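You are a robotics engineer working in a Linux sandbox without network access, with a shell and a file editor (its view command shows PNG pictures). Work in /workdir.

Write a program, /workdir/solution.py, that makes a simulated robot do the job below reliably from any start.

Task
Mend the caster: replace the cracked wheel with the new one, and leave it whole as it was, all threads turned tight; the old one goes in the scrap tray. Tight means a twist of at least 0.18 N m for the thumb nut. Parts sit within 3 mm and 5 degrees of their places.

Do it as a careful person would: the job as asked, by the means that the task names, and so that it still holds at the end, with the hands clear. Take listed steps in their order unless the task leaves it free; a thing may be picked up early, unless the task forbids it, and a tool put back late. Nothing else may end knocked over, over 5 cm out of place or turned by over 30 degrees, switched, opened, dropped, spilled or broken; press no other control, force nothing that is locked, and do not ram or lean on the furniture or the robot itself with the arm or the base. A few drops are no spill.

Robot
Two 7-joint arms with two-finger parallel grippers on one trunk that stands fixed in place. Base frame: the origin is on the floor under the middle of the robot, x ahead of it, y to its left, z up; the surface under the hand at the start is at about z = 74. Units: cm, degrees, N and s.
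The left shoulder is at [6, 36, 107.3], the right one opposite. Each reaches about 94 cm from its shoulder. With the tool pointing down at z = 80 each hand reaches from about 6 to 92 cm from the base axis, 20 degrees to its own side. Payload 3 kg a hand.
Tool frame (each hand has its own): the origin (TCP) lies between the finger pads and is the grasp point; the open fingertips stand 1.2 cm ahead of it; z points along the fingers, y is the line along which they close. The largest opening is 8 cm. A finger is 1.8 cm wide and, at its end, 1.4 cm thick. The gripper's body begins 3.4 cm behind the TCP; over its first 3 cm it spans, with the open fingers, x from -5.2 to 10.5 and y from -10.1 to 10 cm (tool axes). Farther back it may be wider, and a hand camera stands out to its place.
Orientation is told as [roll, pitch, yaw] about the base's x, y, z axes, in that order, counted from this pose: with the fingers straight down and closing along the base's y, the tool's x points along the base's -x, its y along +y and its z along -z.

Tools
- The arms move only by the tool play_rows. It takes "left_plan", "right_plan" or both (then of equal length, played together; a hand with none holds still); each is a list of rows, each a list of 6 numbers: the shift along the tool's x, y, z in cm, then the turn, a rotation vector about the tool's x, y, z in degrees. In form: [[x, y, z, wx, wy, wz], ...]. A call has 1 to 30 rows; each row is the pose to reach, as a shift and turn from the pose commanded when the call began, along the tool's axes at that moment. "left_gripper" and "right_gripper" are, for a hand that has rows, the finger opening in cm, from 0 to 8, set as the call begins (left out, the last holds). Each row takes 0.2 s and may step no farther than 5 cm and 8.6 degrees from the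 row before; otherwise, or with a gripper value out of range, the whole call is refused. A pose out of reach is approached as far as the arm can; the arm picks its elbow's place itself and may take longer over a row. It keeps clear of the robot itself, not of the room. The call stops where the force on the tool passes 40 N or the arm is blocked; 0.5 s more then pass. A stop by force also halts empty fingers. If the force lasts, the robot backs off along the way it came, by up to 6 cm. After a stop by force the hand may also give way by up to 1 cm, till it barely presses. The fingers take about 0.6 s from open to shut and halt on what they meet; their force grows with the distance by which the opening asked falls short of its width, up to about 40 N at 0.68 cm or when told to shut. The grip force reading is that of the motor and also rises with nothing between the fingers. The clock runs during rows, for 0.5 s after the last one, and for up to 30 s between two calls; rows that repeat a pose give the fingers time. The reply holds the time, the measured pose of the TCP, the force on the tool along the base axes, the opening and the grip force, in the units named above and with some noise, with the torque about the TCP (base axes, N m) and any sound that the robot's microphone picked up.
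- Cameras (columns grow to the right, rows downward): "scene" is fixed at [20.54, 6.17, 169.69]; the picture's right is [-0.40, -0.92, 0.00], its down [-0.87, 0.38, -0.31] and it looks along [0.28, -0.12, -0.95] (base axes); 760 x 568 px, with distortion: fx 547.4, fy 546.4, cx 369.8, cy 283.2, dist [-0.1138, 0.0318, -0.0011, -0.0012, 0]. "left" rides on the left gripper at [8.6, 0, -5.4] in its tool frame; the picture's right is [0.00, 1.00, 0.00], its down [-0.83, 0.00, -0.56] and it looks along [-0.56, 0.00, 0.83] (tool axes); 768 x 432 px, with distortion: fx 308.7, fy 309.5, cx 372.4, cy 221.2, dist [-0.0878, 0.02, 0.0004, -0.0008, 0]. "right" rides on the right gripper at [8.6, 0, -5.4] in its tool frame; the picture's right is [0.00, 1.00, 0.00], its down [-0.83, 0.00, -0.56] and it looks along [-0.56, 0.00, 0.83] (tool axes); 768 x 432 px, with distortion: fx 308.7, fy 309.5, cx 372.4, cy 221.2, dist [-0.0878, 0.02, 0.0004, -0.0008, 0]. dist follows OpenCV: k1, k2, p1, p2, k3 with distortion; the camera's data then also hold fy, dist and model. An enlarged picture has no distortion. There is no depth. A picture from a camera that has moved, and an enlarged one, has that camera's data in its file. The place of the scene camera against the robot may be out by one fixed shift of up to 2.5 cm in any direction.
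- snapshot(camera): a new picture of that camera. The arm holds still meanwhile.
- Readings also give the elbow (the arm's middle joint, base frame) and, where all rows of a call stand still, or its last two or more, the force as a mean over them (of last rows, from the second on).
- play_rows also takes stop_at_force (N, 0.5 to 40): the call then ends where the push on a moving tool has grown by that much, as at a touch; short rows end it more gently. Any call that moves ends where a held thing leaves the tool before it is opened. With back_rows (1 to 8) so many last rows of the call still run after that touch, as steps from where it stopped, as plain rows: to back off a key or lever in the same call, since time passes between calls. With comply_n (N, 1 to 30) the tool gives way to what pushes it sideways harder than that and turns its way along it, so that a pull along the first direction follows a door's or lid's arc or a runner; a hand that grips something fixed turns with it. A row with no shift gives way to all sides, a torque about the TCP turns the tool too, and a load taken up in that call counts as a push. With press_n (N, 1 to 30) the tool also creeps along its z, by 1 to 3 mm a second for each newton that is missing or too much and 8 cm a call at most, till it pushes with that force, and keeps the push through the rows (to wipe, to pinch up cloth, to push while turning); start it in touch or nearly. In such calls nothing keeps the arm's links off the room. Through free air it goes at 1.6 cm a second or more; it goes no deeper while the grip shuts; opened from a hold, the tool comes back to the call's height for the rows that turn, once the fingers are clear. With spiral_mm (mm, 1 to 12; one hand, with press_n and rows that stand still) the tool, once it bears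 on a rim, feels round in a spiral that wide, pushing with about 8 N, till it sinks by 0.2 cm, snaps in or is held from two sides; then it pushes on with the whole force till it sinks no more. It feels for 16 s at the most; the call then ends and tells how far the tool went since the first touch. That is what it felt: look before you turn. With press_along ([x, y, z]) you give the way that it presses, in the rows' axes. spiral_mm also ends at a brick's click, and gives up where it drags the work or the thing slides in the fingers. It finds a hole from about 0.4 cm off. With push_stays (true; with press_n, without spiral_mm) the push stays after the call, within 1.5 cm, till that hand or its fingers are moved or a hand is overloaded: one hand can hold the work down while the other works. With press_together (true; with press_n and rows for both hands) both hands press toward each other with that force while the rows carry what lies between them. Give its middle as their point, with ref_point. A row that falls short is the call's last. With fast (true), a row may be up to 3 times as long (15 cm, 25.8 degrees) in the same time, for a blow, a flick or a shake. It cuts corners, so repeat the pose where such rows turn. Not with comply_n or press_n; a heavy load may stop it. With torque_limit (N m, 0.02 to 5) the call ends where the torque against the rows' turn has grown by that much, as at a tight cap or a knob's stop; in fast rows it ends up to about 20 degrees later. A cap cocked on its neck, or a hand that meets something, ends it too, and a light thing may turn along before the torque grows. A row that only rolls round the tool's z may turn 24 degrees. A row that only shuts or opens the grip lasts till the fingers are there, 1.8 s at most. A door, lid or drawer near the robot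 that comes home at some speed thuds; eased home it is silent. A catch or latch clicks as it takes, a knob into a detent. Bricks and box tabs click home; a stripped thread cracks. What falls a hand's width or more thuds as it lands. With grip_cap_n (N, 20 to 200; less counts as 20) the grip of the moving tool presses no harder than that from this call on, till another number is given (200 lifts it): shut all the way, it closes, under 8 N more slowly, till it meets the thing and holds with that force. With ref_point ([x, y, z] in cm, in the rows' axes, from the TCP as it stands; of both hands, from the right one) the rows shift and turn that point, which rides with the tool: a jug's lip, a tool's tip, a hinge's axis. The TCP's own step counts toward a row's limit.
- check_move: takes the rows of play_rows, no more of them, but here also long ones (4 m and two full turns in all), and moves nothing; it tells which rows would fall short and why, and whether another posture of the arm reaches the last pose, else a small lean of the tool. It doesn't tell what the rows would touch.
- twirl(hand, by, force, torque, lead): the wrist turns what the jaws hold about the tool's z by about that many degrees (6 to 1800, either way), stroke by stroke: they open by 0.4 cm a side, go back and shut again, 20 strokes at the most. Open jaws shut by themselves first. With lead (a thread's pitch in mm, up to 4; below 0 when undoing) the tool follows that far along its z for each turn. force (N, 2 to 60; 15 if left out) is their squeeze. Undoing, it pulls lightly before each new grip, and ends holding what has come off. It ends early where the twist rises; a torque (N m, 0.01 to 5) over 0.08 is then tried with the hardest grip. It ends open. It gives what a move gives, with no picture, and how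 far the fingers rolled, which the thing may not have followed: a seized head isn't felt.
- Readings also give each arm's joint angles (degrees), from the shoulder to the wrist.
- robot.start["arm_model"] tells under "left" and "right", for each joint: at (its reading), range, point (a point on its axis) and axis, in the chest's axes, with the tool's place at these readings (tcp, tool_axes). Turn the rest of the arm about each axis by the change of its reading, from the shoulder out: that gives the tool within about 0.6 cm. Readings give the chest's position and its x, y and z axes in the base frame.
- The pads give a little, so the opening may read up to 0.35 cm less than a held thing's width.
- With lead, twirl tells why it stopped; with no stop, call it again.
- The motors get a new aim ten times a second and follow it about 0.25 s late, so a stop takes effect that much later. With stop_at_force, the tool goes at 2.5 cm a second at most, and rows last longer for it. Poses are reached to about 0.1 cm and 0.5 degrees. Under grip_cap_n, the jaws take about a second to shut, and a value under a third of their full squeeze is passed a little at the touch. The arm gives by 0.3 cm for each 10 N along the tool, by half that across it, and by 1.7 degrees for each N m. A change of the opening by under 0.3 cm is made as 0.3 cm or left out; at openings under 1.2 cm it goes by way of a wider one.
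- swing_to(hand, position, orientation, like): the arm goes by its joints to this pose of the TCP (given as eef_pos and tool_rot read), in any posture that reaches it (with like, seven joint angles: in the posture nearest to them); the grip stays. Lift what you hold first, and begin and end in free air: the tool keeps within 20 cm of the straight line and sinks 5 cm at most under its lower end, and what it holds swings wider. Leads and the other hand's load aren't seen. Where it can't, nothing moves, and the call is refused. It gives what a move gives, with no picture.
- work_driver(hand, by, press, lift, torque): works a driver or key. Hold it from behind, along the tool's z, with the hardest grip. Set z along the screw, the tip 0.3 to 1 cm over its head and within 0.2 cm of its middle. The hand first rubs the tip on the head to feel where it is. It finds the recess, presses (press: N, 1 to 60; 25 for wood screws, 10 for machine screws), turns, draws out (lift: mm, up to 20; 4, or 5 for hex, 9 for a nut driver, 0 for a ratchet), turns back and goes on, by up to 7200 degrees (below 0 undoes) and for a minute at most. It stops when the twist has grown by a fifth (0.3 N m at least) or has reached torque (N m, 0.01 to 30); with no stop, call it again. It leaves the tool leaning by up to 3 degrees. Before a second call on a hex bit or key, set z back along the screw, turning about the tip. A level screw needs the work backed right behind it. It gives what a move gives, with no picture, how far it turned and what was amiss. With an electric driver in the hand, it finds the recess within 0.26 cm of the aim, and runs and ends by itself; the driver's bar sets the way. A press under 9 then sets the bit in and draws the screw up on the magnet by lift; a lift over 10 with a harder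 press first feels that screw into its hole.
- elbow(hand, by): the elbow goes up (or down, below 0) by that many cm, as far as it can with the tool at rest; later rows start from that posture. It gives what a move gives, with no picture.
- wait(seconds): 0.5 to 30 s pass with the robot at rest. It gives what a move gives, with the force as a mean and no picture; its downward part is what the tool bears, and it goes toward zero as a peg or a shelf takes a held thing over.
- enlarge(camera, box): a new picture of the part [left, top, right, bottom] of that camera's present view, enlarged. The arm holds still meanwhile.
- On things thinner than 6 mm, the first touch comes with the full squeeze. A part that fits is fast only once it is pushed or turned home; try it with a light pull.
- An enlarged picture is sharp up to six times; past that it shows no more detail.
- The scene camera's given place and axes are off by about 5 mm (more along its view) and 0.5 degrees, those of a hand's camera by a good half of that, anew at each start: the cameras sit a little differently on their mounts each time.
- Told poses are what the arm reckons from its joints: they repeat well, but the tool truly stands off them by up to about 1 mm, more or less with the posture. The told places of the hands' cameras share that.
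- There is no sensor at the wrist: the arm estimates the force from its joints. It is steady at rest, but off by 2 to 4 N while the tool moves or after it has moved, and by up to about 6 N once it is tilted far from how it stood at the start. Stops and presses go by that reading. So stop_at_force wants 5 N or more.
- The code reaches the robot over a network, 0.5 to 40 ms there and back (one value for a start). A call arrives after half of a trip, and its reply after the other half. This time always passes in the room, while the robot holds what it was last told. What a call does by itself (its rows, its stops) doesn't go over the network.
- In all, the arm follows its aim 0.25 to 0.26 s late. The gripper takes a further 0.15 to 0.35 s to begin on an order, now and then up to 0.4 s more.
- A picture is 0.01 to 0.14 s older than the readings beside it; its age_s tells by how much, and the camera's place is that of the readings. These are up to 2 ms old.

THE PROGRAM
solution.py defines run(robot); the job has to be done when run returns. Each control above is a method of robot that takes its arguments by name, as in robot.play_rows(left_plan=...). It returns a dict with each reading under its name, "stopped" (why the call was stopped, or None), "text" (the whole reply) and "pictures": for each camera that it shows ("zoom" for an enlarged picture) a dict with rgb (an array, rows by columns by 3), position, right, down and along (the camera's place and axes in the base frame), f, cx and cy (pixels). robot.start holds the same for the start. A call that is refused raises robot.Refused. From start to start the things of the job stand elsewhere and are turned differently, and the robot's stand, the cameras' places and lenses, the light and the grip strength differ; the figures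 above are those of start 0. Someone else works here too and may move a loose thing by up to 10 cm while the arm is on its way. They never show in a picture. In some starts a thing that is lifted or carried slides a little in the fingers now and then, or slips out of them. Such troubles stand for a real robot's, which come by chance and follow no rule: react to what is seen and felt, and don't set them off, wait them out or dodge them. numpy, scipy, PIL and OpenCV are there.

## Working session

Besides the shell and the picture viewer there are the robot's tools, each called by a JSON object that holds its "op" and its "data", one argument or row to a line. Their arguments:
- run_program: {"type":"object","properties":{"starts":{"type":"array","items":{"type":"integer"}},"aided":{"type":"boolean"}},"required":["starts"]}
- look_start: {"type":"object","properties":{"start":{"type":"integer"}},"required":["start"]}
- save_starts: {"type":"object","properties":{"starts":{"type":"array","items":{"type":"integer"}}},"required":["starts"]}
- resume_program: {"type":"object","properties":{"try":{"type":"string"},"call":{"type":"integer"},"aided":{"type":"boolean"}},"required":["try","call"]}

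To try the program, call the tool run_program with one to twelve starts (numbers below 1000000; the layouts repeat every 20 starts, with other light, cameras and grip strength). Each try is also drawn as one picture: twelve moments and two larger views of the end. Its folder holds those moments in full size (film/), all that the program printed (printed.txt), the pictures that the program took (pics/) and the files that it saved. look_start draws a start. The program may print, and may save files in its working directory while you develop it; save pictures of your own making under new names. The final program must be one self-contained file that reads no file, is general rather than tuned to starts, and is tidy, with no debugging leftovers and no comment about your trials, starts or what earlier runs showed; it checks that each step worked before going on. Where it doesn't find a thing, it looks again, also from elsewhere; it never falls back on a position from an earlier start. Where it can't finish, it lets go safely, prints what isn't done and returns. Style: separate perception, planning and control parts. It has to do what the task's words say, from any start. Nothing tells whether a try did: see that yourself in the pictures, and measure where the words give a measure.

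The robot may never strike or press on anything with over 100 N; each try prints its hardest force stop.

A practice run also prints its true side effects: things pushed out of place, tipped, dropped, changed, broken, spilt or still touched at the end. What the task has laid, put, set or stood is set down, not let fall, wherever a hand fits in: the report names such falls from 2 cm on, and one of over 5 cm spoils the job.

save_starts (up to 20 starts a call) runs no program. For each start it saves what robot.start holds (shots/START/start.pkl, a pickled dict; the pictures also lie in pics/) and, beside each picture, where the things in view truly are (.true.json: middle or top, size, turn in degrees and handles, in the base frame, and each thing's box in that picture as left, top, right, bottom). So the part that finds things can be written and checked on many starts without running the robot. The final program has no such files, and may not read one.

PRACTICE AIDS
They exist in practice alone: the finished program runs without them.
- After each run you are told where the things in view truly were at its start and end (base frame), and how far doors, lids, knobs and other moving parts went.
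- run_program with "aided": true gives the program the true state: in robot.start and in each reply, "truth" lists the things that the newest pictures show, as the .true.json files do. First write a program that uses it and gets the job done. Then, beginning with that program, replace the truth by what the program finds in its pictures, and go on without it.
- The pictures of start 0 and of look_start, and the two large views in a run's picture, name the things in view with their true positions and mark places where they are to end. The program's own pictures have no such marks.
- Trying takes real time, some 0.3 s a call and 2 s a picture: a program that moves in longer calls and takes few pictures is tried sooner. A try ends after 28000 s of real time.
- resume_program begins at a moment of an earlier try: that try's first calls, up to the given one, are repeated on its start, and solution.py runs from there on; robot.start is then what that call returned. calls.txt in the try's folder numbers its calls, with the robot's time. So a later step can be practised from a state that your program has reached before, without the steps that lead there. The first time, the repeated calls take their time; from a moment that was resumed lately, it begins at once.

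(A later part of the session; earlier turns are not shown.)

```bash
cd /workdir; cat src/c_percept.py
```

```text
# ======================================================================================
# Perception
# ======================================================================================

class EdgeMap:
    """Colour gradients of a picture, each channel measured against its own grain."""

    def __init__(self, rgb, blur):
        red, green, blue = np.sqrt(rgb.astype(np.float32) + 4).transpose(2, 0, 1)
        self.tensor = 0
        for channel in ((red + green + blue) / 3, red - green, (red + green) / 2 - blue):
            smooth = cv2.GaussianBlur(channel, (0, 0), blur)
            gx, gy = cv2.Sobel(smooth, cv2.CV_32F, 1, 0), cv2.Sobel(smooth, cv2.CV_32F, 0, 1)
            size = np.hypot(gx, gy)
            grain = np.median(size[size > 1e-4]) if size.max() > 1e-4 else 1.0
            self.tensor = self.tensor + np.stack([gx * gx, gx * gy, gy * gy]) / grain ** 2
        xx, xy, yy = self.tensor
        window = np.ones((2 * round(1.5 * blur) + 1,) * 2, np.uint8)
        energy = np.sqrt((xx + yy) * cv2.dilate(xx + yy, window)) + 16
        self.cos2, self.sin2 = (xx - yy) / energy, 2 * xy / energy

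    def agreement(self, pixels, normals):
        """The mean fit, up to 1, of the picture's edges to a model's; pixels may be stacked."""
        height, width = self.cos2.shape
        col, row = np.rint(pixels[..., 0]).astype(int), np.rint(pixels[..., 1]).astype(int)
        inside = (col >= 0) & (col < width) & (row >= 0) & (row < height)
        index = np.where(inside, row * width + col, 0)
        nx, ny = normals.T
        fit = self.cos2.ravel()[index] * (nx * nx - ny * ny) + self.sin2.ravel()[index] * 2 * nx * ny
        return (fit * inside).mean(-1)

    def offsets(self, pixels, normals, reach):
        """How far along each normal the likeliest edge lies; NaN where there is none."""
        steps = np.arange(-reach - 0.5, reach + 0.6, 0.5)
        at = pixels[:, None] + normals[:, None] * steps[:, None]
        xx, xy, yy = (map_coordinates(layer, [at[..., 1], at[..., 0]], order=1) for layer in self.tensor)
        nx, ny = normals[:, :1], normals[:, 1:]
        across = np.sqrt(np.maximum(xx * nx * nx + 2 * xy * nx * ny + yy * ny * ny, 0))
        before, here, after = across[:, :-2], across[:, 1:-1], across[:, 2:]
        peak = (here >= before) & (here > after) & (here > 3.5) & (here ** 2 > 0.8 * (xx + yy)[:, 1:-1])
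        merit = peak * np.sqrt(here) * np.exp(-0.5 * (steps[1:-1] / (0.6 * reach)) ** 2)
        best = np.arange(len(pixels)), merit.argmax(1)
        bend = np.minimum(before[best] - 2 * here[best] + after[best], -1e-6)
        offset = steps[1:-1][best[1]] + 0.25 * (before[best] - after[best]) / bend
        return np.where(merit[best] > 0, offset, np.nan)


class View:
    """A picture with its camera; mount is the camera's shift and turn from its told pose."""

    def __init__(self, picture, mount):
        self.rgb = picture["rgb"]
        left, _, right = np.linalg.svd(np.array([picture[k] for k in ("right", "down", "along")], float).T)
        self.told = Pose(picture["position"], left @ right)
        self.focal = np.array([picture["f"], picture.get("fy", picture["f"])])
        self.centre = np.array([picture["cx"], picture["cy"]])
        self.dist = picture.get("dist")
        self.maps = {}
        self.remount(mount)

    def remount(self, mount):
        self.camera = self.told @ Pose(mount[:3], turn(*mount[3:]))

    def project(self, points):
        local = (np.asarray(points, float) - self.camera.pos) @ self.camera.rot
        flat = local[..., :2] / np.maximum(local[..., 2:], 0.1)
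        if self.dist is not None:
            k1, k2, p1, p2, k3 = self.dist
            x, y = flat[..., 0], flat[..., 1]
            r2 = np.minimum(x * x + y * y, 4.0)
            gain = 1 + r2 * (k1 + r2 * (k2 + r2 * k3))
            flat = np.stack([x * gain + 2 * p1 * x * y + p2 * (r2 + 2 * x * x),
                             y * gain + 2 * p2 * x * y + p1 * (r2 + 2 * y * y)], -1)
        return flat * self.focal + self.centre

    def project_edges(self, edges):
        pixels = self.project(edges[:, :3])
        tangents = self.project(edges[:, :3] + 0.01 * edges[:, 3:]) - pixels
        tangents /= np.linalg.norm(tangents, axis=1, keepdims=True) + 1e-9
        return pixels, np.c_[tangents[:, 1], -tangents[:, 0]]

    def pixels_per_cm(self, point):
        return self.focal[0] / max((point - self.camera.pos) @ self.camera.rot[:, 2], 1.0)

    def edge_map(self, blur):
        blur = max(1.0, round(2 * blur) / 2)
        if blur not in self.maps:
            self.maps[blur] = EdgeMap(self.rgb, blur)
        return self.maps[blur]

    def box_round(self, points, margin):
        """A box in the picture, of the picture's shape, that holds these points with a margin."""
        size = np.array(self.rgb.shape[1::-1])
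        pixels = self.project(points)
        half = np.ptp(pixels, axis=0) / 2 + margin * self.pixels_per_cm(points.mean(0))
        half = size / 2 * np.clip((2 * half / size).max(), 1 / 6, 1)
        middle = np.clip((pixels.min(0) + pixels.max(0)) / 2, half, size - half)
        return [int(value) for value in (*(middle - half), *(middle + half))]

    def colours(self, points):
        """Lightness, greenness and warmth (logs and log ratios) at these points; NaN out of view."""
        pixels = self.project(points).astype(np.float32).reshape(-1, points.shape[-2], 2)
        smooth = cv2.GaussianBlur(self.rgb.astype(np.float32), (0, 0), 1.0)
        rgb = cv2.remap(smooth, pixels, None, cv2.INTER_LINEAR, borderValue=(np.nan,) * 3)
        red, green, blue = np.moveaxis(np.log(rgb.reshape(points.shape) + 2.0), -1, 0)
        return np.stack([(red + green + blue) / 3, green - (red + blue) / 2, red - blue], -1)


class FlatMap:
    """A view's colours laid out on a level plane over the work place."""

    STEP = 0.25

    def __init__(self, view, z):
        x, y = np.meshgrid(np.arange(10, 110, self.STEP), np.arange(-75, 75, self.STEP))
        self.points = np.stack([x, y, np.full_like(x, z)], -1)
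        self.colours = view.colours(self.points)

    def blurred(self, layer, sigma):
        return cv2.GaussianBlur(layer.astype(np.float32), (0, 0), sigma / self.STEP)

    def peak(self, layer):
        return self.points.reshape(-1, 3)[layer.argmax()]

    def distances(self, point):
        return np.linalg.norm((self.points - point)[..., :2], axis=-1)

    def largest_patch(self, mask):
        """The points of the mask's largest patch, once specks are gone."""
        count, labels, stats, _ = cv2.connectedComponentsWithStats((self.blurred(mask, 0.5) > 0.6).astype(np.uint8))
        if count < 2:
            return np.zeros((0, 3))
        return self.points[labels == 1 + stats[1:, cv2.CC_STAT_AREA].argmax()]


def outline_of(points):
    """The pose and the half sizes of the least rectangle round the points; x is its short side."""
    centre, size, angle = cv2.minAreaRect(points[:, :2].astype(np.float32))
    return Pose.at([*centre, points[0, 2]], wrap(angle + 90 * (size[0] > size[1]), 180)), np.sort(size) / 2


@dataclass
class Board:
    pose: Pose  # the middle of its top; x points away from the robot
    colour: np.ndarray

    @property
    def z(self):
        return self.pose.pos[2]

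    def margin(self, points):
        """How far inside the board's edge these points lie."""
        return (BOARD_HALF - np.abs(self.pose.inverse().apply(points)[..., :2])).min(-1)

    def room_behind(self, points):
        """How far in front of the board's far edge these points lie."""
        return BOARD_HALF[0] - self.pose.inverse().apply(points)[..., 0]

    def likeness(self, colours, colour):
        """From 0 to 1, how well these colours go with a thing's."""
        misses = (colours - self.colour - colour.mean) / colour.spread
        return np.nan_to_num(np.exp(-0.5 * (misses ** 2).sum(-1)))


@dataclass
class Fit:
    pose: Pose
    support: float  # the share of the model's edges that the picture shows


def search(view, edges, centre, attitudes, offsets, step):
    """The best pose among all these attitudes and offsets (about step apart), and its score."""
    edge_map = view.edge_map(0.55 * step * view.pixels_per_cm(centre))
    best_pose, best_score = None, -np.inf
    for rot in attitudes:
        model = placed(edges, Pose(centre, rot))
        scores = edge_map.agreement(view.project(model[:, :3] + offsets[:, None]), view.project_edges(model)[1])
        if scores.max() > best_score:
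            best_pose, best_score = Pose(centre + offsets[scores.argmax()], rot), scores.max()
    return best_pose, best_score


def match(view, model, reach):
    """For a placed model: which edges the picture shows within reach, where, and their normals."""
    pixels, normals = view.project_edges(model)
    offsets = view.edge_map(1.5).offsets(pixels, normals, reach)
    seen = ~np.isnan(offsets)
    return seen, pixels[seen] + normals[seen] * offsets[seen, None], normals[seen]


def misfit(view, model, matches):
    seen, pixels, normals = matches
    return ((view.project(model[seen, :3]) - pixels) * normals).sum(1)


def refine(view, edges, pose, slack, reaches=(9, 6, 4, 3, 2)):
    """Pull a model onto the picture's edges; slack tells how far each of six freedoms may go."""
    change, slack = np.zeros(6), np.array(slack, float)
    for reach in reaches:
        matches = match(view, placed(edges, pose.nudged(change * slack)), reach)
        change = least_squares(
            lambda c: np.r_[misfit(view, placed(edges, pose.nudged(c * slack)), matches), c],
            change, loss="soft_l1", f_scale=reach / 3, max_nfev=12).x
    pose = pose.nudged(change * slack)
    return Fit(pose, match(view, placed(edges, pose), 2)[0].mean())


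def yaws_about(yaw, span, step):
    return [turn(z=yaw + offset) for offset in grid([span], step)[:, 0]]


def fit_level(view, edges, guess, span, height_span=0.0, yaw_span=0.0):
    """Fit a thing that lies level, within these spans of a guess."""
    middle = Pose(edges[:, :3].mean(0))
    edges, guess = placed(edges, middle.inverse()), guess @ middle
    sight = guess.pos - view.camera.pos
    axes = np.array([[1, 0, 0], [0, 1, 0], sight / sight[2]])
    yaw_step = np.degrees(0.16 / np.hypot(*edges[:, :2].T).max())
    fine = grid([0.15, 0.15, 0.1 if height_span else 0], 0.05) * [1, 1, 3]
    fits = []
    for rise in grid([height_span], 0.6)[:, 0]:
        pose, _ = search(view, edges[::2], guess.pos + rise * axes[2], yaws_about(guess.yaw, yaw_span, yaw_step),
                         grid([span, span, 0], 0.14) @ axes, 0.14)
        pose, _ = search(view, edges, pose.pos, yaws_about(pose.yaw, min(yaw_span, yaw_step), yaw_step / 2),
                         fine @ axes, 0.05)
        fits.append(refine(view, edges, pose, (1, 1, height_span, 0, 0, 10 if yaw_span else 0)))
    best = max(fits, key=lambda fit: fit.support)
    return Fit(best.pose @ middle.inverse(), best.support)


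def fit_part(view, part, guess, span, height_span=0.6):
    return fit_level(view, part.edges, guess, span, height_span, part.period / 2)


def fit_caster(view, guess, fitted):
    """Fit the open caster, with these parts in it; the stud's tip has the last word on its place."""
    fit = fit_level(view, caster_edges(fitted), guess, 1.2, 0, 6)
    stud = refine(view, STUD, fit.pose, (0.3, 0.3, 0, 0, 0, 0), reaches=(5, 3, 2))
    return Fit(stud.pose if stud.support > 0.7 else fit.pose, fit.support)


def fit_held(view, part, hand, expected):
    """Fit a part between the jaws, where it may have slid or tipped from its expected pose."""
    pose = hand @ expected
    for tip_span, tip_step, span, step in ((20, 5, 0.9, 0.1), (4, 1, 0.15, 0.04)):
        tips = [turn(*(angle * hand.rot[:, 1])) @ pose.rot for angle in grid([tip_span], tip_step)[:, 0]]
        pose, _ = search(view, part.edges, pose.pos, tips, grid([span, 0.1, span], step) @ hand.rot.T, step)
    return refine(view, part.edges, pose, (0.3, 0.3, 0.3, 3, 3, 3), reaches=(9, 6, 4, 3))


def silhouette(view, points):
    """Edges along the outline of the convex body that these points span, as the camera sees it."""
    pixels = view.project(points).astype(np.float32)
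    order = cv2.convexHull(pixels, returnPoints=False)[:, 0]
    order = np.r_[order, order[0]]
    lengths = np.r_[0, np.cumsum(np.linalg.norm(np.diff(pixels[order], axis=0), axis=1))]
    share, side = np.modf(np.interp((np.arange(48) + 0.5) / 48 * lengths[-1], lengths, np.arange(len(order))))
    starts, spans = points[order][side.astype(int)], np.diff(points[order], axis=0)[side.astype(int)]
    return np.c_[starts + share[:, None] * spans, spans]


def edges_seen(view, part, pose):
    """The part's edges that face the camera in this pose: its outline and those of one face."""
    sight = pose.inverse().apply(view.camera.pos) - part.centre
    from_above = sight[2] / np.linalg.norm(sight)
    edges = [silhouette(view, pose.apply(part.bodies[0]))]
    if abs(from_above) < 0.3:
        edges += [silhouette(view, pose.apply(body))[::2] for body in part.bodies[1:]]
    else:
        edges.append(placed((part.edges if from_above > 0 else part.under_edges)[::2], pose))
    return np.vstack(edges)


def search_views(views, part, centre, span=1.6, step=0.2):
    """For each way in which the part can lie, the best pose near the centre; the best come first."""
    offsets, lookups, found = grid([span] * 3, step), [], []
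    for view in views:
        cell = step * view.pixels_per_cm(centre)
        shifts = np.rint((view.project(centre + offsets) - view.project(centre)) / cell)
        shifts, index = np.unique(shifts, axis=0, return_inverse=True)
        lookups.append((view, view.edge_map(0.55 * cell), shifts[:, None] * cell, index.ravel()))
    for rot in part.attitudes(12):
        pose, scores = Pose(centre - rot @ part.centre, rot), 0
        for view, edge_map, shifts, index in lookups:
            pixels, normals = view.project_edges(edges_seen(view, part, pose))
            scores = scores + edge_map.agreement(pixels + shifts, normals)[index]
        found.append((scores.max(), Pose(pose.pos + offsets[scores.argmax()], rot)))
    return [pose for _, pose in sorted(found, key=lambda item: -item[0])]


def refine_views(views, part, pose):
    """Pull a part, free in all ways, onto the edges of several views; the best three give its support."""
    middle = Pose(pose.apply(part.centre))

    def motion(change):
        return middle.nudged(change * (1, 1, 1, 20, 20, 20)) @ middle.inverse()

    def residuals(change, sights):
        return np.concatenate([change] + [misfit(view, placed(model, motion(change)), matches)
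                                          for view, model, matches in sights])

    for reach in (10, 7, 4, 3):
        models = [edges_seen(view, part, pose) for view in views]
        sights = [(view, model, match(view, model, reach)) for view, model in zip(views, models)]
        pose = motion(least_squares(residuals, np.zeros(6), args=(sights,), loss="soft_l1", f_scale=reach / 3,
                                    max_nfev=12).x) @ pose
    shifted = [refine(view, edges_seen(view, part, pose), Pose(np.zeros(3)), (0.05, 0.05, 0.05, 0, 0, 0), (5, 3))
               for view in views]
    return Fit(pose, np.mean(sorted(fit.support for fit in shifted)[-3:]))


def solve_mount(views, part, fits):
    """The one mount of the camera, and the one place of the part, that suit all these fits."""
    matches = [match(view, placed(part.edges, fit.pose), 2) for view, fit in zip(views, fits)]

    def residuals(unknowns):
        rows = [unknowns[:6] / 0.3]
        for view, fit, found in zip(views, fits, matches):
            view.remount(unknowns[:6])
            rows.append(misfit(view, placed(part.edges, Pose(unknowns[6:], fit.pose.rot)), found) / 3)
        return np.concatenate(rows)

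    result = least_squares(residuals, np.r_[np.zeros(6), fits[0].pose.pos], loss="soft_l1")
    return result.x[:6], Pose(result.x[6:], fits[0].pose.rot), 3 * np.median(np.abs(result.fun))


def calibrate(views, part, guess):
    """The camera's mount and a part's pose, from views of it from several sides; None if they disagree."""
    for span, height_span in ((1.6, 1.2), (0.2, 0.2)):
        fits = [fit_part(view, part, guess, span, height_span) for view in views]
        good = [(view, fit) for view, fit in zip(views, fits) if fit.support > 0.7]
        if len(good) < 4:
            return None
        mount, guess, scatter = solve_mount([view for view, _ in good], part, [fit for _, fit in good])
        for view in views:
            view.remount(mount)
    return (mount, guess) if scatter < 1.5 else None


def find_board(view):
    flat = FlatMap(view, BOARD_Z)
    _, green, warm = np.moveaxis(flat.colours, -1, 0)
    seed = flat.largest_patch((green > 0.085) & (np.abs(warm + 0.07) < 0.25))
    if len(seed) < 1000:
        return None
    colour = np.nanmedian(view.colours(seed[::len(seed) // 500]), axis=0)
    patch = flat.largest_patch((np.abs(green - colour[1]) < 0.045) & (np.abs(warm - colour[2]) < 0.17))
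    pose, half = outline_of(patch)
    return Board(pose, colour) if np.all(np.abs(half - BOARD_HALF) < (1.5, 3.0)) else None


def find_tray(view, board):
    flat = FlatMap(view, board.z + TRAY_RIM)
    patch = flat.largest_patch((flat.colours[..., 1] < board.colour[1] - 0.28) & (board.margin(flat.points) > -12))
    if len(patch) < 100:
        return None
    pose, half = outline_of(patch)
    return pose.raised(-TRAY_RIM) if np.all(np.abs(half - TRAY_HALF - 0.3) < 1.1) else None


def find_vise(view, board):
    """Roughly the middle of the blue vise."""
    flat = FlatMap(view, board.z)
    blue = flat.blurred((board.likeness(flat.colours, VISE_COLOUR) > 0.15) & (board.margin(flat.points) > -3), 0.4)
    patch = flat.points[(blue > 0.7) & (flat.distances(flat.peak(flat.blurred(blue, 6))) < 13)]
    return outline_of(patch)[0].pos if len(patch) > 400 else None


def fit_vise(view, middle):
    """Roughly the caster's pose, from the outline of the vise that holds it."""
    outline = placed(VISE_OUTLINE, Pose(-VISE_MIDDLE))
    pose, _ = search(view, outline, middle, yaws_about(0, 180, 3), grid([4.8, 4.8, 0], 0.4), 0.4)
    pose, _ = search(view, outline, pose.pos, yaws_about(pose.yaw, 4, 1), grid([0.6, 0.6, 0], 0.15), 0.15)
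    return refine(view, VISE_OUTLINE, pose @ Pose(-VISE_MIDDLE), (1, 1, 0, 0, 0, 5), reaches=(6, 4, 3))


def find_spots(view, board, part, count=4):
    """The places on the board or close by it where the part's colour stands out most."""
    flat = FlatMap(view, board.z + part.height)
    likeness = board.likeness(flat.colours, part.colour)
    merit = flat.blurred(likeness, part.width / 3) - 2.2 * flat.blurred(likeness, 1.2 * part.width)
    merit *= np.interp(board.margin(flat.points), (-20, -15, -3, 0), (0, 0.3, 0.4, 1))
    merit[np.abs(board.pose.inverse().apply(flat.points)[..., 0] - 1) > BOARD_HALF[0] + 2] = 0
    spots = []
    while len(spots) < count and merit.max() > 0.03:
        spots.append(flat.peak(merit) - part.height * UP)
        merit[flat.distances(spots[-1]) < 3.0] = 0
    return spots


def find_lumps(views, board, part, spot, count=3):
    """The points over a spot at which the views together show most of the part's colour."""
    points = np.stack(np.meshgrid(*[np.arange(-8, 8.1, 0.5)] * 2, np.arange(-1, 10.1, 0.5)), -1) + (*spot[:2], board.z)
    likeness = np.mean([board.likeness(view.colours(points), part.colour) for view in views], axis=0)
    merit = gaussian_filter(likeness ** 2, part.width / 2, mode="constant")
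    lumps = []
    while len(lumps) < count and merit.max() > 0.04:
        lumps.append(points.reshape(-1, 3)[merit.argmax()])
        merit[np.linalg.norm(points - lumps[-1], axis=-1) < 3.0] = 0
    return lumps


def find_tumbled(views, board, part, spot):
    """The pose of a part that lies about there in any attitude, from views all round; or None."""
    fits = [refine_views(views, part, pose) for lump in find_lumps(views, board, part, spot)
            for pose in search_views(views, part, lump)[:8]]
    fits = [fit for fit in fits if fit.support > 0.66 and any(looks_like(view, board, part, fit) for view in views)]
    return max(fits, key=lambda fit: fit.support).pose if fits else None


def lies_level(view, part, fit):
    """Whether a level fit is a good one, beats that of the part upside down, and stays level when free to tip."""
    if part.under is not None:
        flipped = placed(part.under, Pose(part.height * UP, turn(x=180)))
        if fit_level(view, flipped, fit.pose, 1.5, 0.6, part.period / 2).support > fit.support:
            return False
    tipped = refine(view, part.edges, fit.pose, (1, 1, 1, 20, 20, 0), reaches=(12, 9, 6, 4, 3))
    return fit.support > 0.68 and tipped.pose.tilt < 5


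def looks_like(view, board, part, fit):
    colour = np.median(view.colours(fit.pose.apply(part.skin)), axis=0)
    return fit.support > 0.6 and board.likeness(colour, part.colour) > 0.01
```

```bash
cd /workdir; cat src/d_plan.py src/e_control.py
```

```text
# ======================================================================================
# Planning: obstacles are pairs of a pose and a box
# ======================================================================================

SIDES = {"left": 1, "right": -1}
TRAVEL_HEIGHT = 11.6  # of the TCP over the board: the fingers clear the nut on its stud
SWING_HEIGHT = 22.0   # leaves room for the hand to dip while the arm changes its posture
CARRY_GAP = 1.0       # between a carried part and the stud's tip
LOW_CARRY = 4.8       # of a carried part over the board, where there is room: the hand's body still clears the stud
WRIST_RANGE = 145.0
PITCHES = (-25, -12, 0, 12, 25, 45)  # leans at which the hand's body still clears the board
PARKED = {"left": Pose([30, 56, 112]), "right": Pose([48, -28, 112])}  # out of the other arm's way


def shoulder(side):
    return SHOULDER * (1, SIDES[side])


def heading(side, pos):
    x, y = pos[:2] - shoulder(side)
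    return np.degrees(np.arctan2(y, x))


def resting_yaw(side, pos):
    """The hand's yaw there with the wrist in the middle of its range."""
    return heading(side, pos) - SIDES[side] * WRIST_OFFSET


def wrist_angle(side, hand):
    return wrap(hand.yaw - resting_yaw(side, hand.pos))


def is_within_reach(side, points, nearest=32.0, farthest=77.0):
    """Whether the arm gets there neither folded up nor stretched."""
    distance = np.linalg.norm(points[..., :2] - shoulder(side), axis=-1)
    return (nearest < distance) & (distance < farthest)


def is_handy(side, hand):
    """Whether the arm takes this pose low over the board with the wrist neither wound up nor bent back."""
    out = hand.apply(WRIST_IN_HAND)[:2] - shoulder(side)
    distance = np.linalg.norm(out)
    outward_lean = np.degrees(np.arcsin(hand.rot[:2, 2] @ out / distance))
    return distance > 30 and outward_lean < max(distance - 40, 3) and abs(wrist_angle(side, hand)) < WRIST_RANGE


def box_points(box, spacing):
    """Points on the faces of a box."""
    low, high = box[::2], box[1::2]
    axes = [np.linspace(a, b, int((b - a) / spacing) + 2) for a, b in zip(low, high)]
    points = np.stack(np.meshgrid(*axes), -1).reshape(-1, 3)
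    return points[((points == low) | (points == high)).any(1)]


def hand_points(opening):
    half = opening / 2
    finger = np.vstack([box_points((-0.9, 0.9, half, half + 1.4, -FINGERTIP, 0.8), 0.5),
                        box_points((-1.1, 1.1, half, half + 2.6, 0.8, 3.4), 0.8)])
    return np.vstack([finger, finger * (1, -1, 1)] + [box_points(box, 1.2) for box in HAND_BOXES])


def distances(points, obstacles):
    """Each point's distance from the nearest obstacle; below 0 inside one."""
    least = np.inf
    for pose, box in obstacles:
        local = pose.inverse().apply(points)
        outside = np.maximum(box[::2] - local, local - box[1::2])
        least = np.minimum(least, np.linalg.norm(np.maximum(outside, 0), axis=-1) + np.minimum(outside.max(-1), 0))
    return least


def clearance(points, obstacles):
    return distances(points, obstacles).min()


def leaflet_space(board):
    """The leaflet leans back from just behind the board, so the hand keeps out of there."""
    return board.pose @ Pose.at([BOARD_HALF[0] + 1.0, 0, -1], 0, 18), (0, 30, -60, 60, -10, 30)


def wall_space(board):
    """The bench ends at a wall, a hand's length to the right of the board."""
    return board.pose, (-60, 60, -100, -BOARD_HALF[1] - 12, -10, 100)


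def tray_walls(tray):
    wall = (TRAY_HALF - 0.4, TRAY_HALF, -TRAY_HALF, TRAY_HALF, 0, TRAY_RIM)
    return [(tray @ Pose.at(np.zeros(3), yaw), wall) for yaw in (0, 90, 180, 270)]


def turning_place(board, hand):
    """The nearest pose at which the hand can swing round without meeting the leaflet."""
    return Pose(hand.pos - max(0.0, 8.0 - board.room_behind(hand.pos)) * board.pose.rot[:, 0], hand.rot)


def porch(board, caster, hand):
    """Where a load gets on or off the caster: beside it along the board, well away from the bench's edge."""
    along = board.pose.rot[:, 1]
    return Pose(hand.pos + np.copysign(6.5, along @ caster.rot[:, 0]) * along, hand.rot)


def plan_carry(side, start, end, board, obstacles):
    """The corners of a short way that takes a load over the bare board rather than over things."""
    spots = board.pose.apply(grid([*(BOARD_HALF - 5), 0], 3))
    spots = spots[(board.room_behind(spots) > 8) & is_within_reach(side, spots)]
    nodes = np.vstack([start.pos, end.pos, spots]) * (1, 1, 0) + board.z * UP
    legs = nodes - nodes[:, None]
    room = distances(nodes[:, None, None] + legs[:, :, None] * np.linspace(0.03, 0.97, 16)[:, None], obstacles)
    costs = np.linalg.norm(legs, axis=-1) * np.interp(room, (1.5, 4.0), (8, 1)).mean(-1) + 2
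    following = dijkstra(costs, indices=1, return_predecessors=True)[1]
    way = [0]
    while way[-1] != 1:
        way.append(following[way[-1]])
    wrists = np.linspace(wrist_angle(side, start), wrist_angle(side, end), len(way))
    return [Pose.at(nodes[node], resting_yaw(side, nodes[node]) + wrist).at_least(max(start.pos[2], end.pos[2]))
            for node, wrist in zip(way[1:-1], wrists[1:-1])]


def keep_low(poses, z, points, obstacles):
    """The same way, but down at this height from where the rest of it leaves room for these points of the hand."""
    low = [Pose([*pose.pos[:2], z], pose.rot) for pose in poses]
    first = len(low) - len(list(takewhile(lambda pose: clearance(pose.apply(points), obstacles) > 1.2, low[::-1])))
    return poses[:first + 1] + low[first:]


def viewpoint(target, yaw, pitch, distance, off_axis):
    """The hand's pose from which the camera has the target at this distance and angle."""
    sight = distance * turn(y=-off_axis) @ -UP
    return Pose.at(target, yaw, pitch) @ Pose(-CAMERA_IN_HAND - sight)


def calibration_views(target, yaw):
    return [viewpoint(target, yaw + swing, pitch, distance, off_axis) for swing, pitch, distance, off_axis in (
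        (0, 0, 20, 25), (0, 0, 13, 42), (-80, 0, 13, 42), (80, 0, 13, 42), (0, 22, 15, 25), (0, -15, 15, 40))]


def views_round(side, target):
    return [viewpoint(target, resting_yaw(side, target) + swing, 0, 28, 38) for swing in range(-130, 131, 52)]


def is_level(pose):
    return pose.tilt < 8


def tip_of(pose):
    """How far a pose's z axis is turned about y."""
    return np.degrees(np.arctan2(pose.rot[0, 2], pose.rot[2, 2]))


def underside(part, pose):
    return pose.apply(part.hull)[:, 2].min()


def grip_pose(part, pose, yaw, pitch):
    """The hand on a lying part, with the fingertips just off what it lies on."""
    depth = FINGERTIP * np.cos(np.radians(pitch)) + 0.9 * abs(np.sin(np.radians(pitch)))
    if is_level(pose):
        return Pose.at(pose.apply(part.grip), yaw, pitch).raised(depth - FINGERTIP)
    return Pose.at(pose.apply(part.centre), yaw, pitch).at_least(underside(part, pose) + depth + 0.4)


def grip_lines(part, pose):
    """The lines along which the jaws may close on a part: for each its angle and shift in the
    part's frame, the part's width there, the extra opening that it needs, and a cost."""
    if part is PLATE:
        across = product(((-90, 0.0), (90, 0.8)), (0, -15, 15), (0, -1.5, 1.0, 2.0))
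        return ([(angle + skew, shift, part.width, abs(skew) / 25, cost + abs(skew) / 6 + abs(shift))
                 for (angle, cost), skew, shift in across] + [(angle, 0, part.length, 0, 1.5) for angle in (0, 180)])
    if abs(pose.rot[2, 2]) < 0.98:
        angles = np.degrees(np.arctan2(-pose.rot[2, 0], pose.rot[2, 1])) + np.array([0, 180])
    else:
        angles = np.arange(15, 360, part.period or 10)
    return [(angle, 0, part.width, 0, 0.0) for angle in angles]


def plan_grips(side, part, pose, obstacles):
    """Grips on a part, each a pose of the hand, the part's width and the opening. Those come
    first that are straight and low, have most room and let the hand set the part level."""
    options = []
    for (angle, shift, width, extra, cost), spare in product(grip_lines(part, pose), (2.0, 0.9)):
        line = pose.rot @ turn(z=angle)[:, 0]
        if abs(line[2]) > 0.72:
            continue
        opening = width + extra + spare
        points, yaw = hand_points(opening), np.degrees(np.arctan2(-line[0], line[1]))
        for pitch, rise in product(PITCHES, (0.0, 0.42)):
            hand = grip_pose(part, pose @ Pose([shift, 0, 0]), yaw, pitch).raised(rise * part.height)
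            room = clearance(hand.apply(points), obstacles) if is_handy(side, hand) else 0.0
            if room > 0.15:
                levelling = -tip_of(hand.inverse() @ pose)
                costs = (cost, 6 * abs(line[2]), -0.6 * spare, 3 * rise, 0.8 * bool(pitch) + abs(pitch) / 100,
                         abs(levelling - np.clip(levelling, PITCHES[0], PITCHES[-1])) / 10,
                         abs(wrist_angle(side, hand)) / 1000, -min(room, 1.5))
                options.append((sum(costs), hand, width, opening))
    return [option[1:] for option in sorted(options, key=lambda option: option[0])]


def setting_pose(part, in_hand, spot, yaw):
    """The hand's pose that stands its load on a spot, as level as the hand can lean."""
    hand = Pose.at(np.zeros(3), yaw, np.clip(-tip_of(in_hand), PITCHES[0], PITCHES[-1]))
    lowest = min(underside(part, hand @ in_hand), hand.apply(hand_points(0))[:, 2].min())
    return Pose(spot - [*(hand @ in_hand).apply(part.centre)[:2], lowest], hand.rot)


def plan_parking(side, taker, part, in_hand, board, near, obstacles):
    """Poses of the hand that lay its load on a free place of the board where the taker can grip it
    straight; near places well inside the board's edge come first."""
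    spots = board.pose.apply(grid([*(BOARD_HALF - 6), 0], 1.5))
    spots = spots[(distances(spots, obstacles) >= 6.0)
                  & is_within_reach(side, spots, 38) & is_within_reach(taker, spots, 38)]
    points = hand_points(part.width + 2.0)
    for spot in spots[np.argsort(np.linalg.norm(spots - near.pos, axis=1) - 0.3 * board.margin(spots))]:
        for yaw in near.yaw + np.array([0, -45, 45, -90, 90]):
            hand = setting_pose(part, in_hand, spot, yaw)
            retake = Pose.at(spot + FINGERTIP * UP, (hand @ in_hand).yaw + 180 if part is PLATE else yaw)
            if all(is_handy(arm, pose) and clearance(pose.apply(points), obstacles) > 1.6
                   for arm, pose in ((side, hand), (taker, retake))):
                yield hand


# ======================================================================================
# Control
# ======================================================================================

class Arm:
    """One arm with its gripper and camera. All poses are the hand's."""

    TOOL = np.diag([-1.0, 1.0, -1.0])  # from the hand's axes to the tool's
    ROWS_PER_CALL = 20

    def __init__(self, robot, side):
        self.robot, self.side = robot, side
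        self.mount = np.zeros(6)
        self.reply = robot.start
        self.aim = self.pose
        self.viewer = View(robot.start["pictures"][side], self.mount)
        self.camera_in_hand = self.pose.inverse() @ self.viewer.told

    def reading(self, name):
        return self.reply[f"{self.side}_{name}"]

    @property
    def pose(self):
        return Pose(self.reading("eef_pos"),
                    Rotation.from_euler("xyz", self.reading("tool_rot"), degrees=True).as_matrix())

    @property
    def opening(self):
        return self.reading("gripper_width")

    @property
    def wrist(self):
        """The hand's turn from the middle of the wrist's range; twirling may take it past a half turn."""
        joint = SIDES[self.side] * (self.reading("joint angles")[6] + WRIST_OFFSET)
        return joint + wrap(wrist_angle(self.side, self.aim) - joint)

    @property
    def is_twisted(self):
        """Whether the upper arm or the forearm has rolled so far that the elbow may swing out."""
        joints = self.reading("joint angles")
        return abs(joints[2]) > 40 or abs(joints[4]) > 75

    def ease_wrist(self):
        """Turn the hand on the spot until the wrist is well off its stop."""
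        if abs(self.wrist) > WRIST_RANGE:
            self.move(self.aim @ Pose.at(np.zeros(3), np.clip(self.wrist, -WRIST_RANGE, WRIST_RANGE) - self.wrist))

    def untwist(self):
        """Put the wrist in the middle of its range and, if there is a way, the elbow over the line
        from shoulder to hand."""
        rest = Pose.at(self.aim.pos, resting_yaw(self.side, self.aim.pos))
        self.play(self.route([rest], 3.0, 7.5) + [rest] * 2)
        if self.is_twisted:
            like = np.array(self.reading("joint angles"))
            like[::2] = -SIDES[self.side] * heading(self.side, rest.pos), 0, 0, -WRIST_OFFSET
            like[5] = abs(like[5])
            with suppress(self.robot.Refused):
                self.note(self.robot.swing_to(hand=self.side, position=rest.pos.tolist(),
                                              orientation=[0.0, 0.0, float(rest.yaw)], like=like.tolist()))

    def route(self, goals, step, turn_step):
        """Poses at short steps through the goals; the wrist never turns through its stop."""
        start, poses = self.aim, []
        start_yaw = resting_yaw(self.side, start.pos) + self.wrist
        for goal in goals:
            yaw = start_yaw + wrap(goal.yaw - start_yaw)
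            if not goal.is_near(Pose([*start.pos[:2], goal.pos[2]], start.rot), 2, 30):
                yaw = resting_yaw(self.side, goal.pos) + wrist_angle(self.side, goal)
            begin, end = np.r_[start.pos, start.lean, start_yaw], np.r_[goal.pos, goal.lean, yaw]
            count = max(np.linalg.norm((end - begin)[:3]) / step, np.linalg.norm((end - begin)[3:]) / turn_step)
            for x, y, z, roll, pitch, twist in np.linspace(begin, end, max(1, int(np.ceil(count))) + 1)[1:]:
                poses.append(Pose([x, y, z], turn(z=twist) @ turn(roll, pitch)))
            start, start_yaw = goal, yaw
        return poses

    def plan(self, poses):
        rows, previous = [], np.zeros(3)
        for pose in poses:
            step = self.aim.inverse() @ pose
            vector = turn_vector(step.rot)
            if np.linalg.norm(vector - previous) > 180:  # past a half turn, go on the same way round
                vector *= 1 - 360 / np.linalg.norm(vector)
            rows.append([*map(float, self.TOOL @ step.pos), *map(float, self.TOOL @ vector)])
            previous = vector
        return {f"{self.side}_plan": rows}

    def note(self, reply, aim=None):
        """Keep a reply, and the pose now commanded: the measured one unless the aim was reached."""
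        self.reply = reply
        reached = aim is not None and not reply["stopped"] and aim.is_near(self.pose, 0.25, 1.2)
        self.aim = aim if reached else self.pose

    def reaches(self, goal):
        rows = self.plan(self.route([goal], 40, 60))
        return "fall short" not in self.robot.check_move(**rows)["text"]

    def play(self, poses, opening=None, **options):
        """Run through the poses; returns why the arm stopped early, or None."""
        if opening is not None:
            options[f"{self.side}_gripper"] = float(opening)
        for first in range(0, len(poses), self.ROWS_PER_CALL):
            batch = poses[first:first + self.ROWS_PER_CALL]
            self.note(self.robot.play_rows(**self.plan(batch), **options), batch[-1])
            if "out of reach" in self.reply["text"]:
                return "out of reach"
            if self.reply["stopped"]:
                return self.reply["stopped"]
        return None

    def move(self, *goals, opening=None, step=3.0):
        """Move through free air and come to rest."""
        poses = self.route(goals, step, 7.5)
        stop = self.play(poses + poses[-1:] * 2, opening)
        if stop:
            raise Trouble(f"the {self.side} arm stopped: {stop}")

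    def feel_to(self, goal, force, step=0.15):
        """Move slowly until the goal or a touch; returns whether the goal was reached."""
        return self.play(self.route([goal], step, 2), stop_at_force=force) is None

    def sink_to(self, goal, force, slow=np.inf):
        """Feel straight down to the goal, the last stretch slowly."""
        if goal.pos[2] + slow < self.aim.pos[2] and not self.feel_to(goal.raised(slow), force, step=0.45):
            return False
        return self.feel_to(goal, force)

    def feel_round(self, force):
        """Press down lightly and search in a small spiral for the hole."""
        self.note(self.robot.play_rows(**self.plan([self.aim] * 5), press_n=force, spiral_mm=3))

    def set_jaws(self, opening):
        self.play([self.aim] * 3, opening)

    def twirl(self, by, **options):
        """Turn the nut stroke by stroke; returns the reason for an early end."""
        by, lead = float(np.clip(by, -1800, 1800)), float(np.sign(by) * THREAD_PITCH_MM)
        self.note(self.robot.twirl(hand=self.side, by=by, lead=lead, **options))
        return self.reply["stopped"] or ""

    def look(self):
        return View(self.robot.snapshot(camera=self.side)["pictures"][self.side], self.mount)

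    def zoom(self, points, margin):
        """An enlarged picture that holds these points with a margin round them."""
        self.viewer.told = self.pose @ self.camera_in_hand
        self.viewer.remount(self.mount)
        box = self.viewer.box_round(points, margin)
        return View(self.robot.enlarge(camera=self.side, box=box)["pictures"]["zoom"], self.mount)
```

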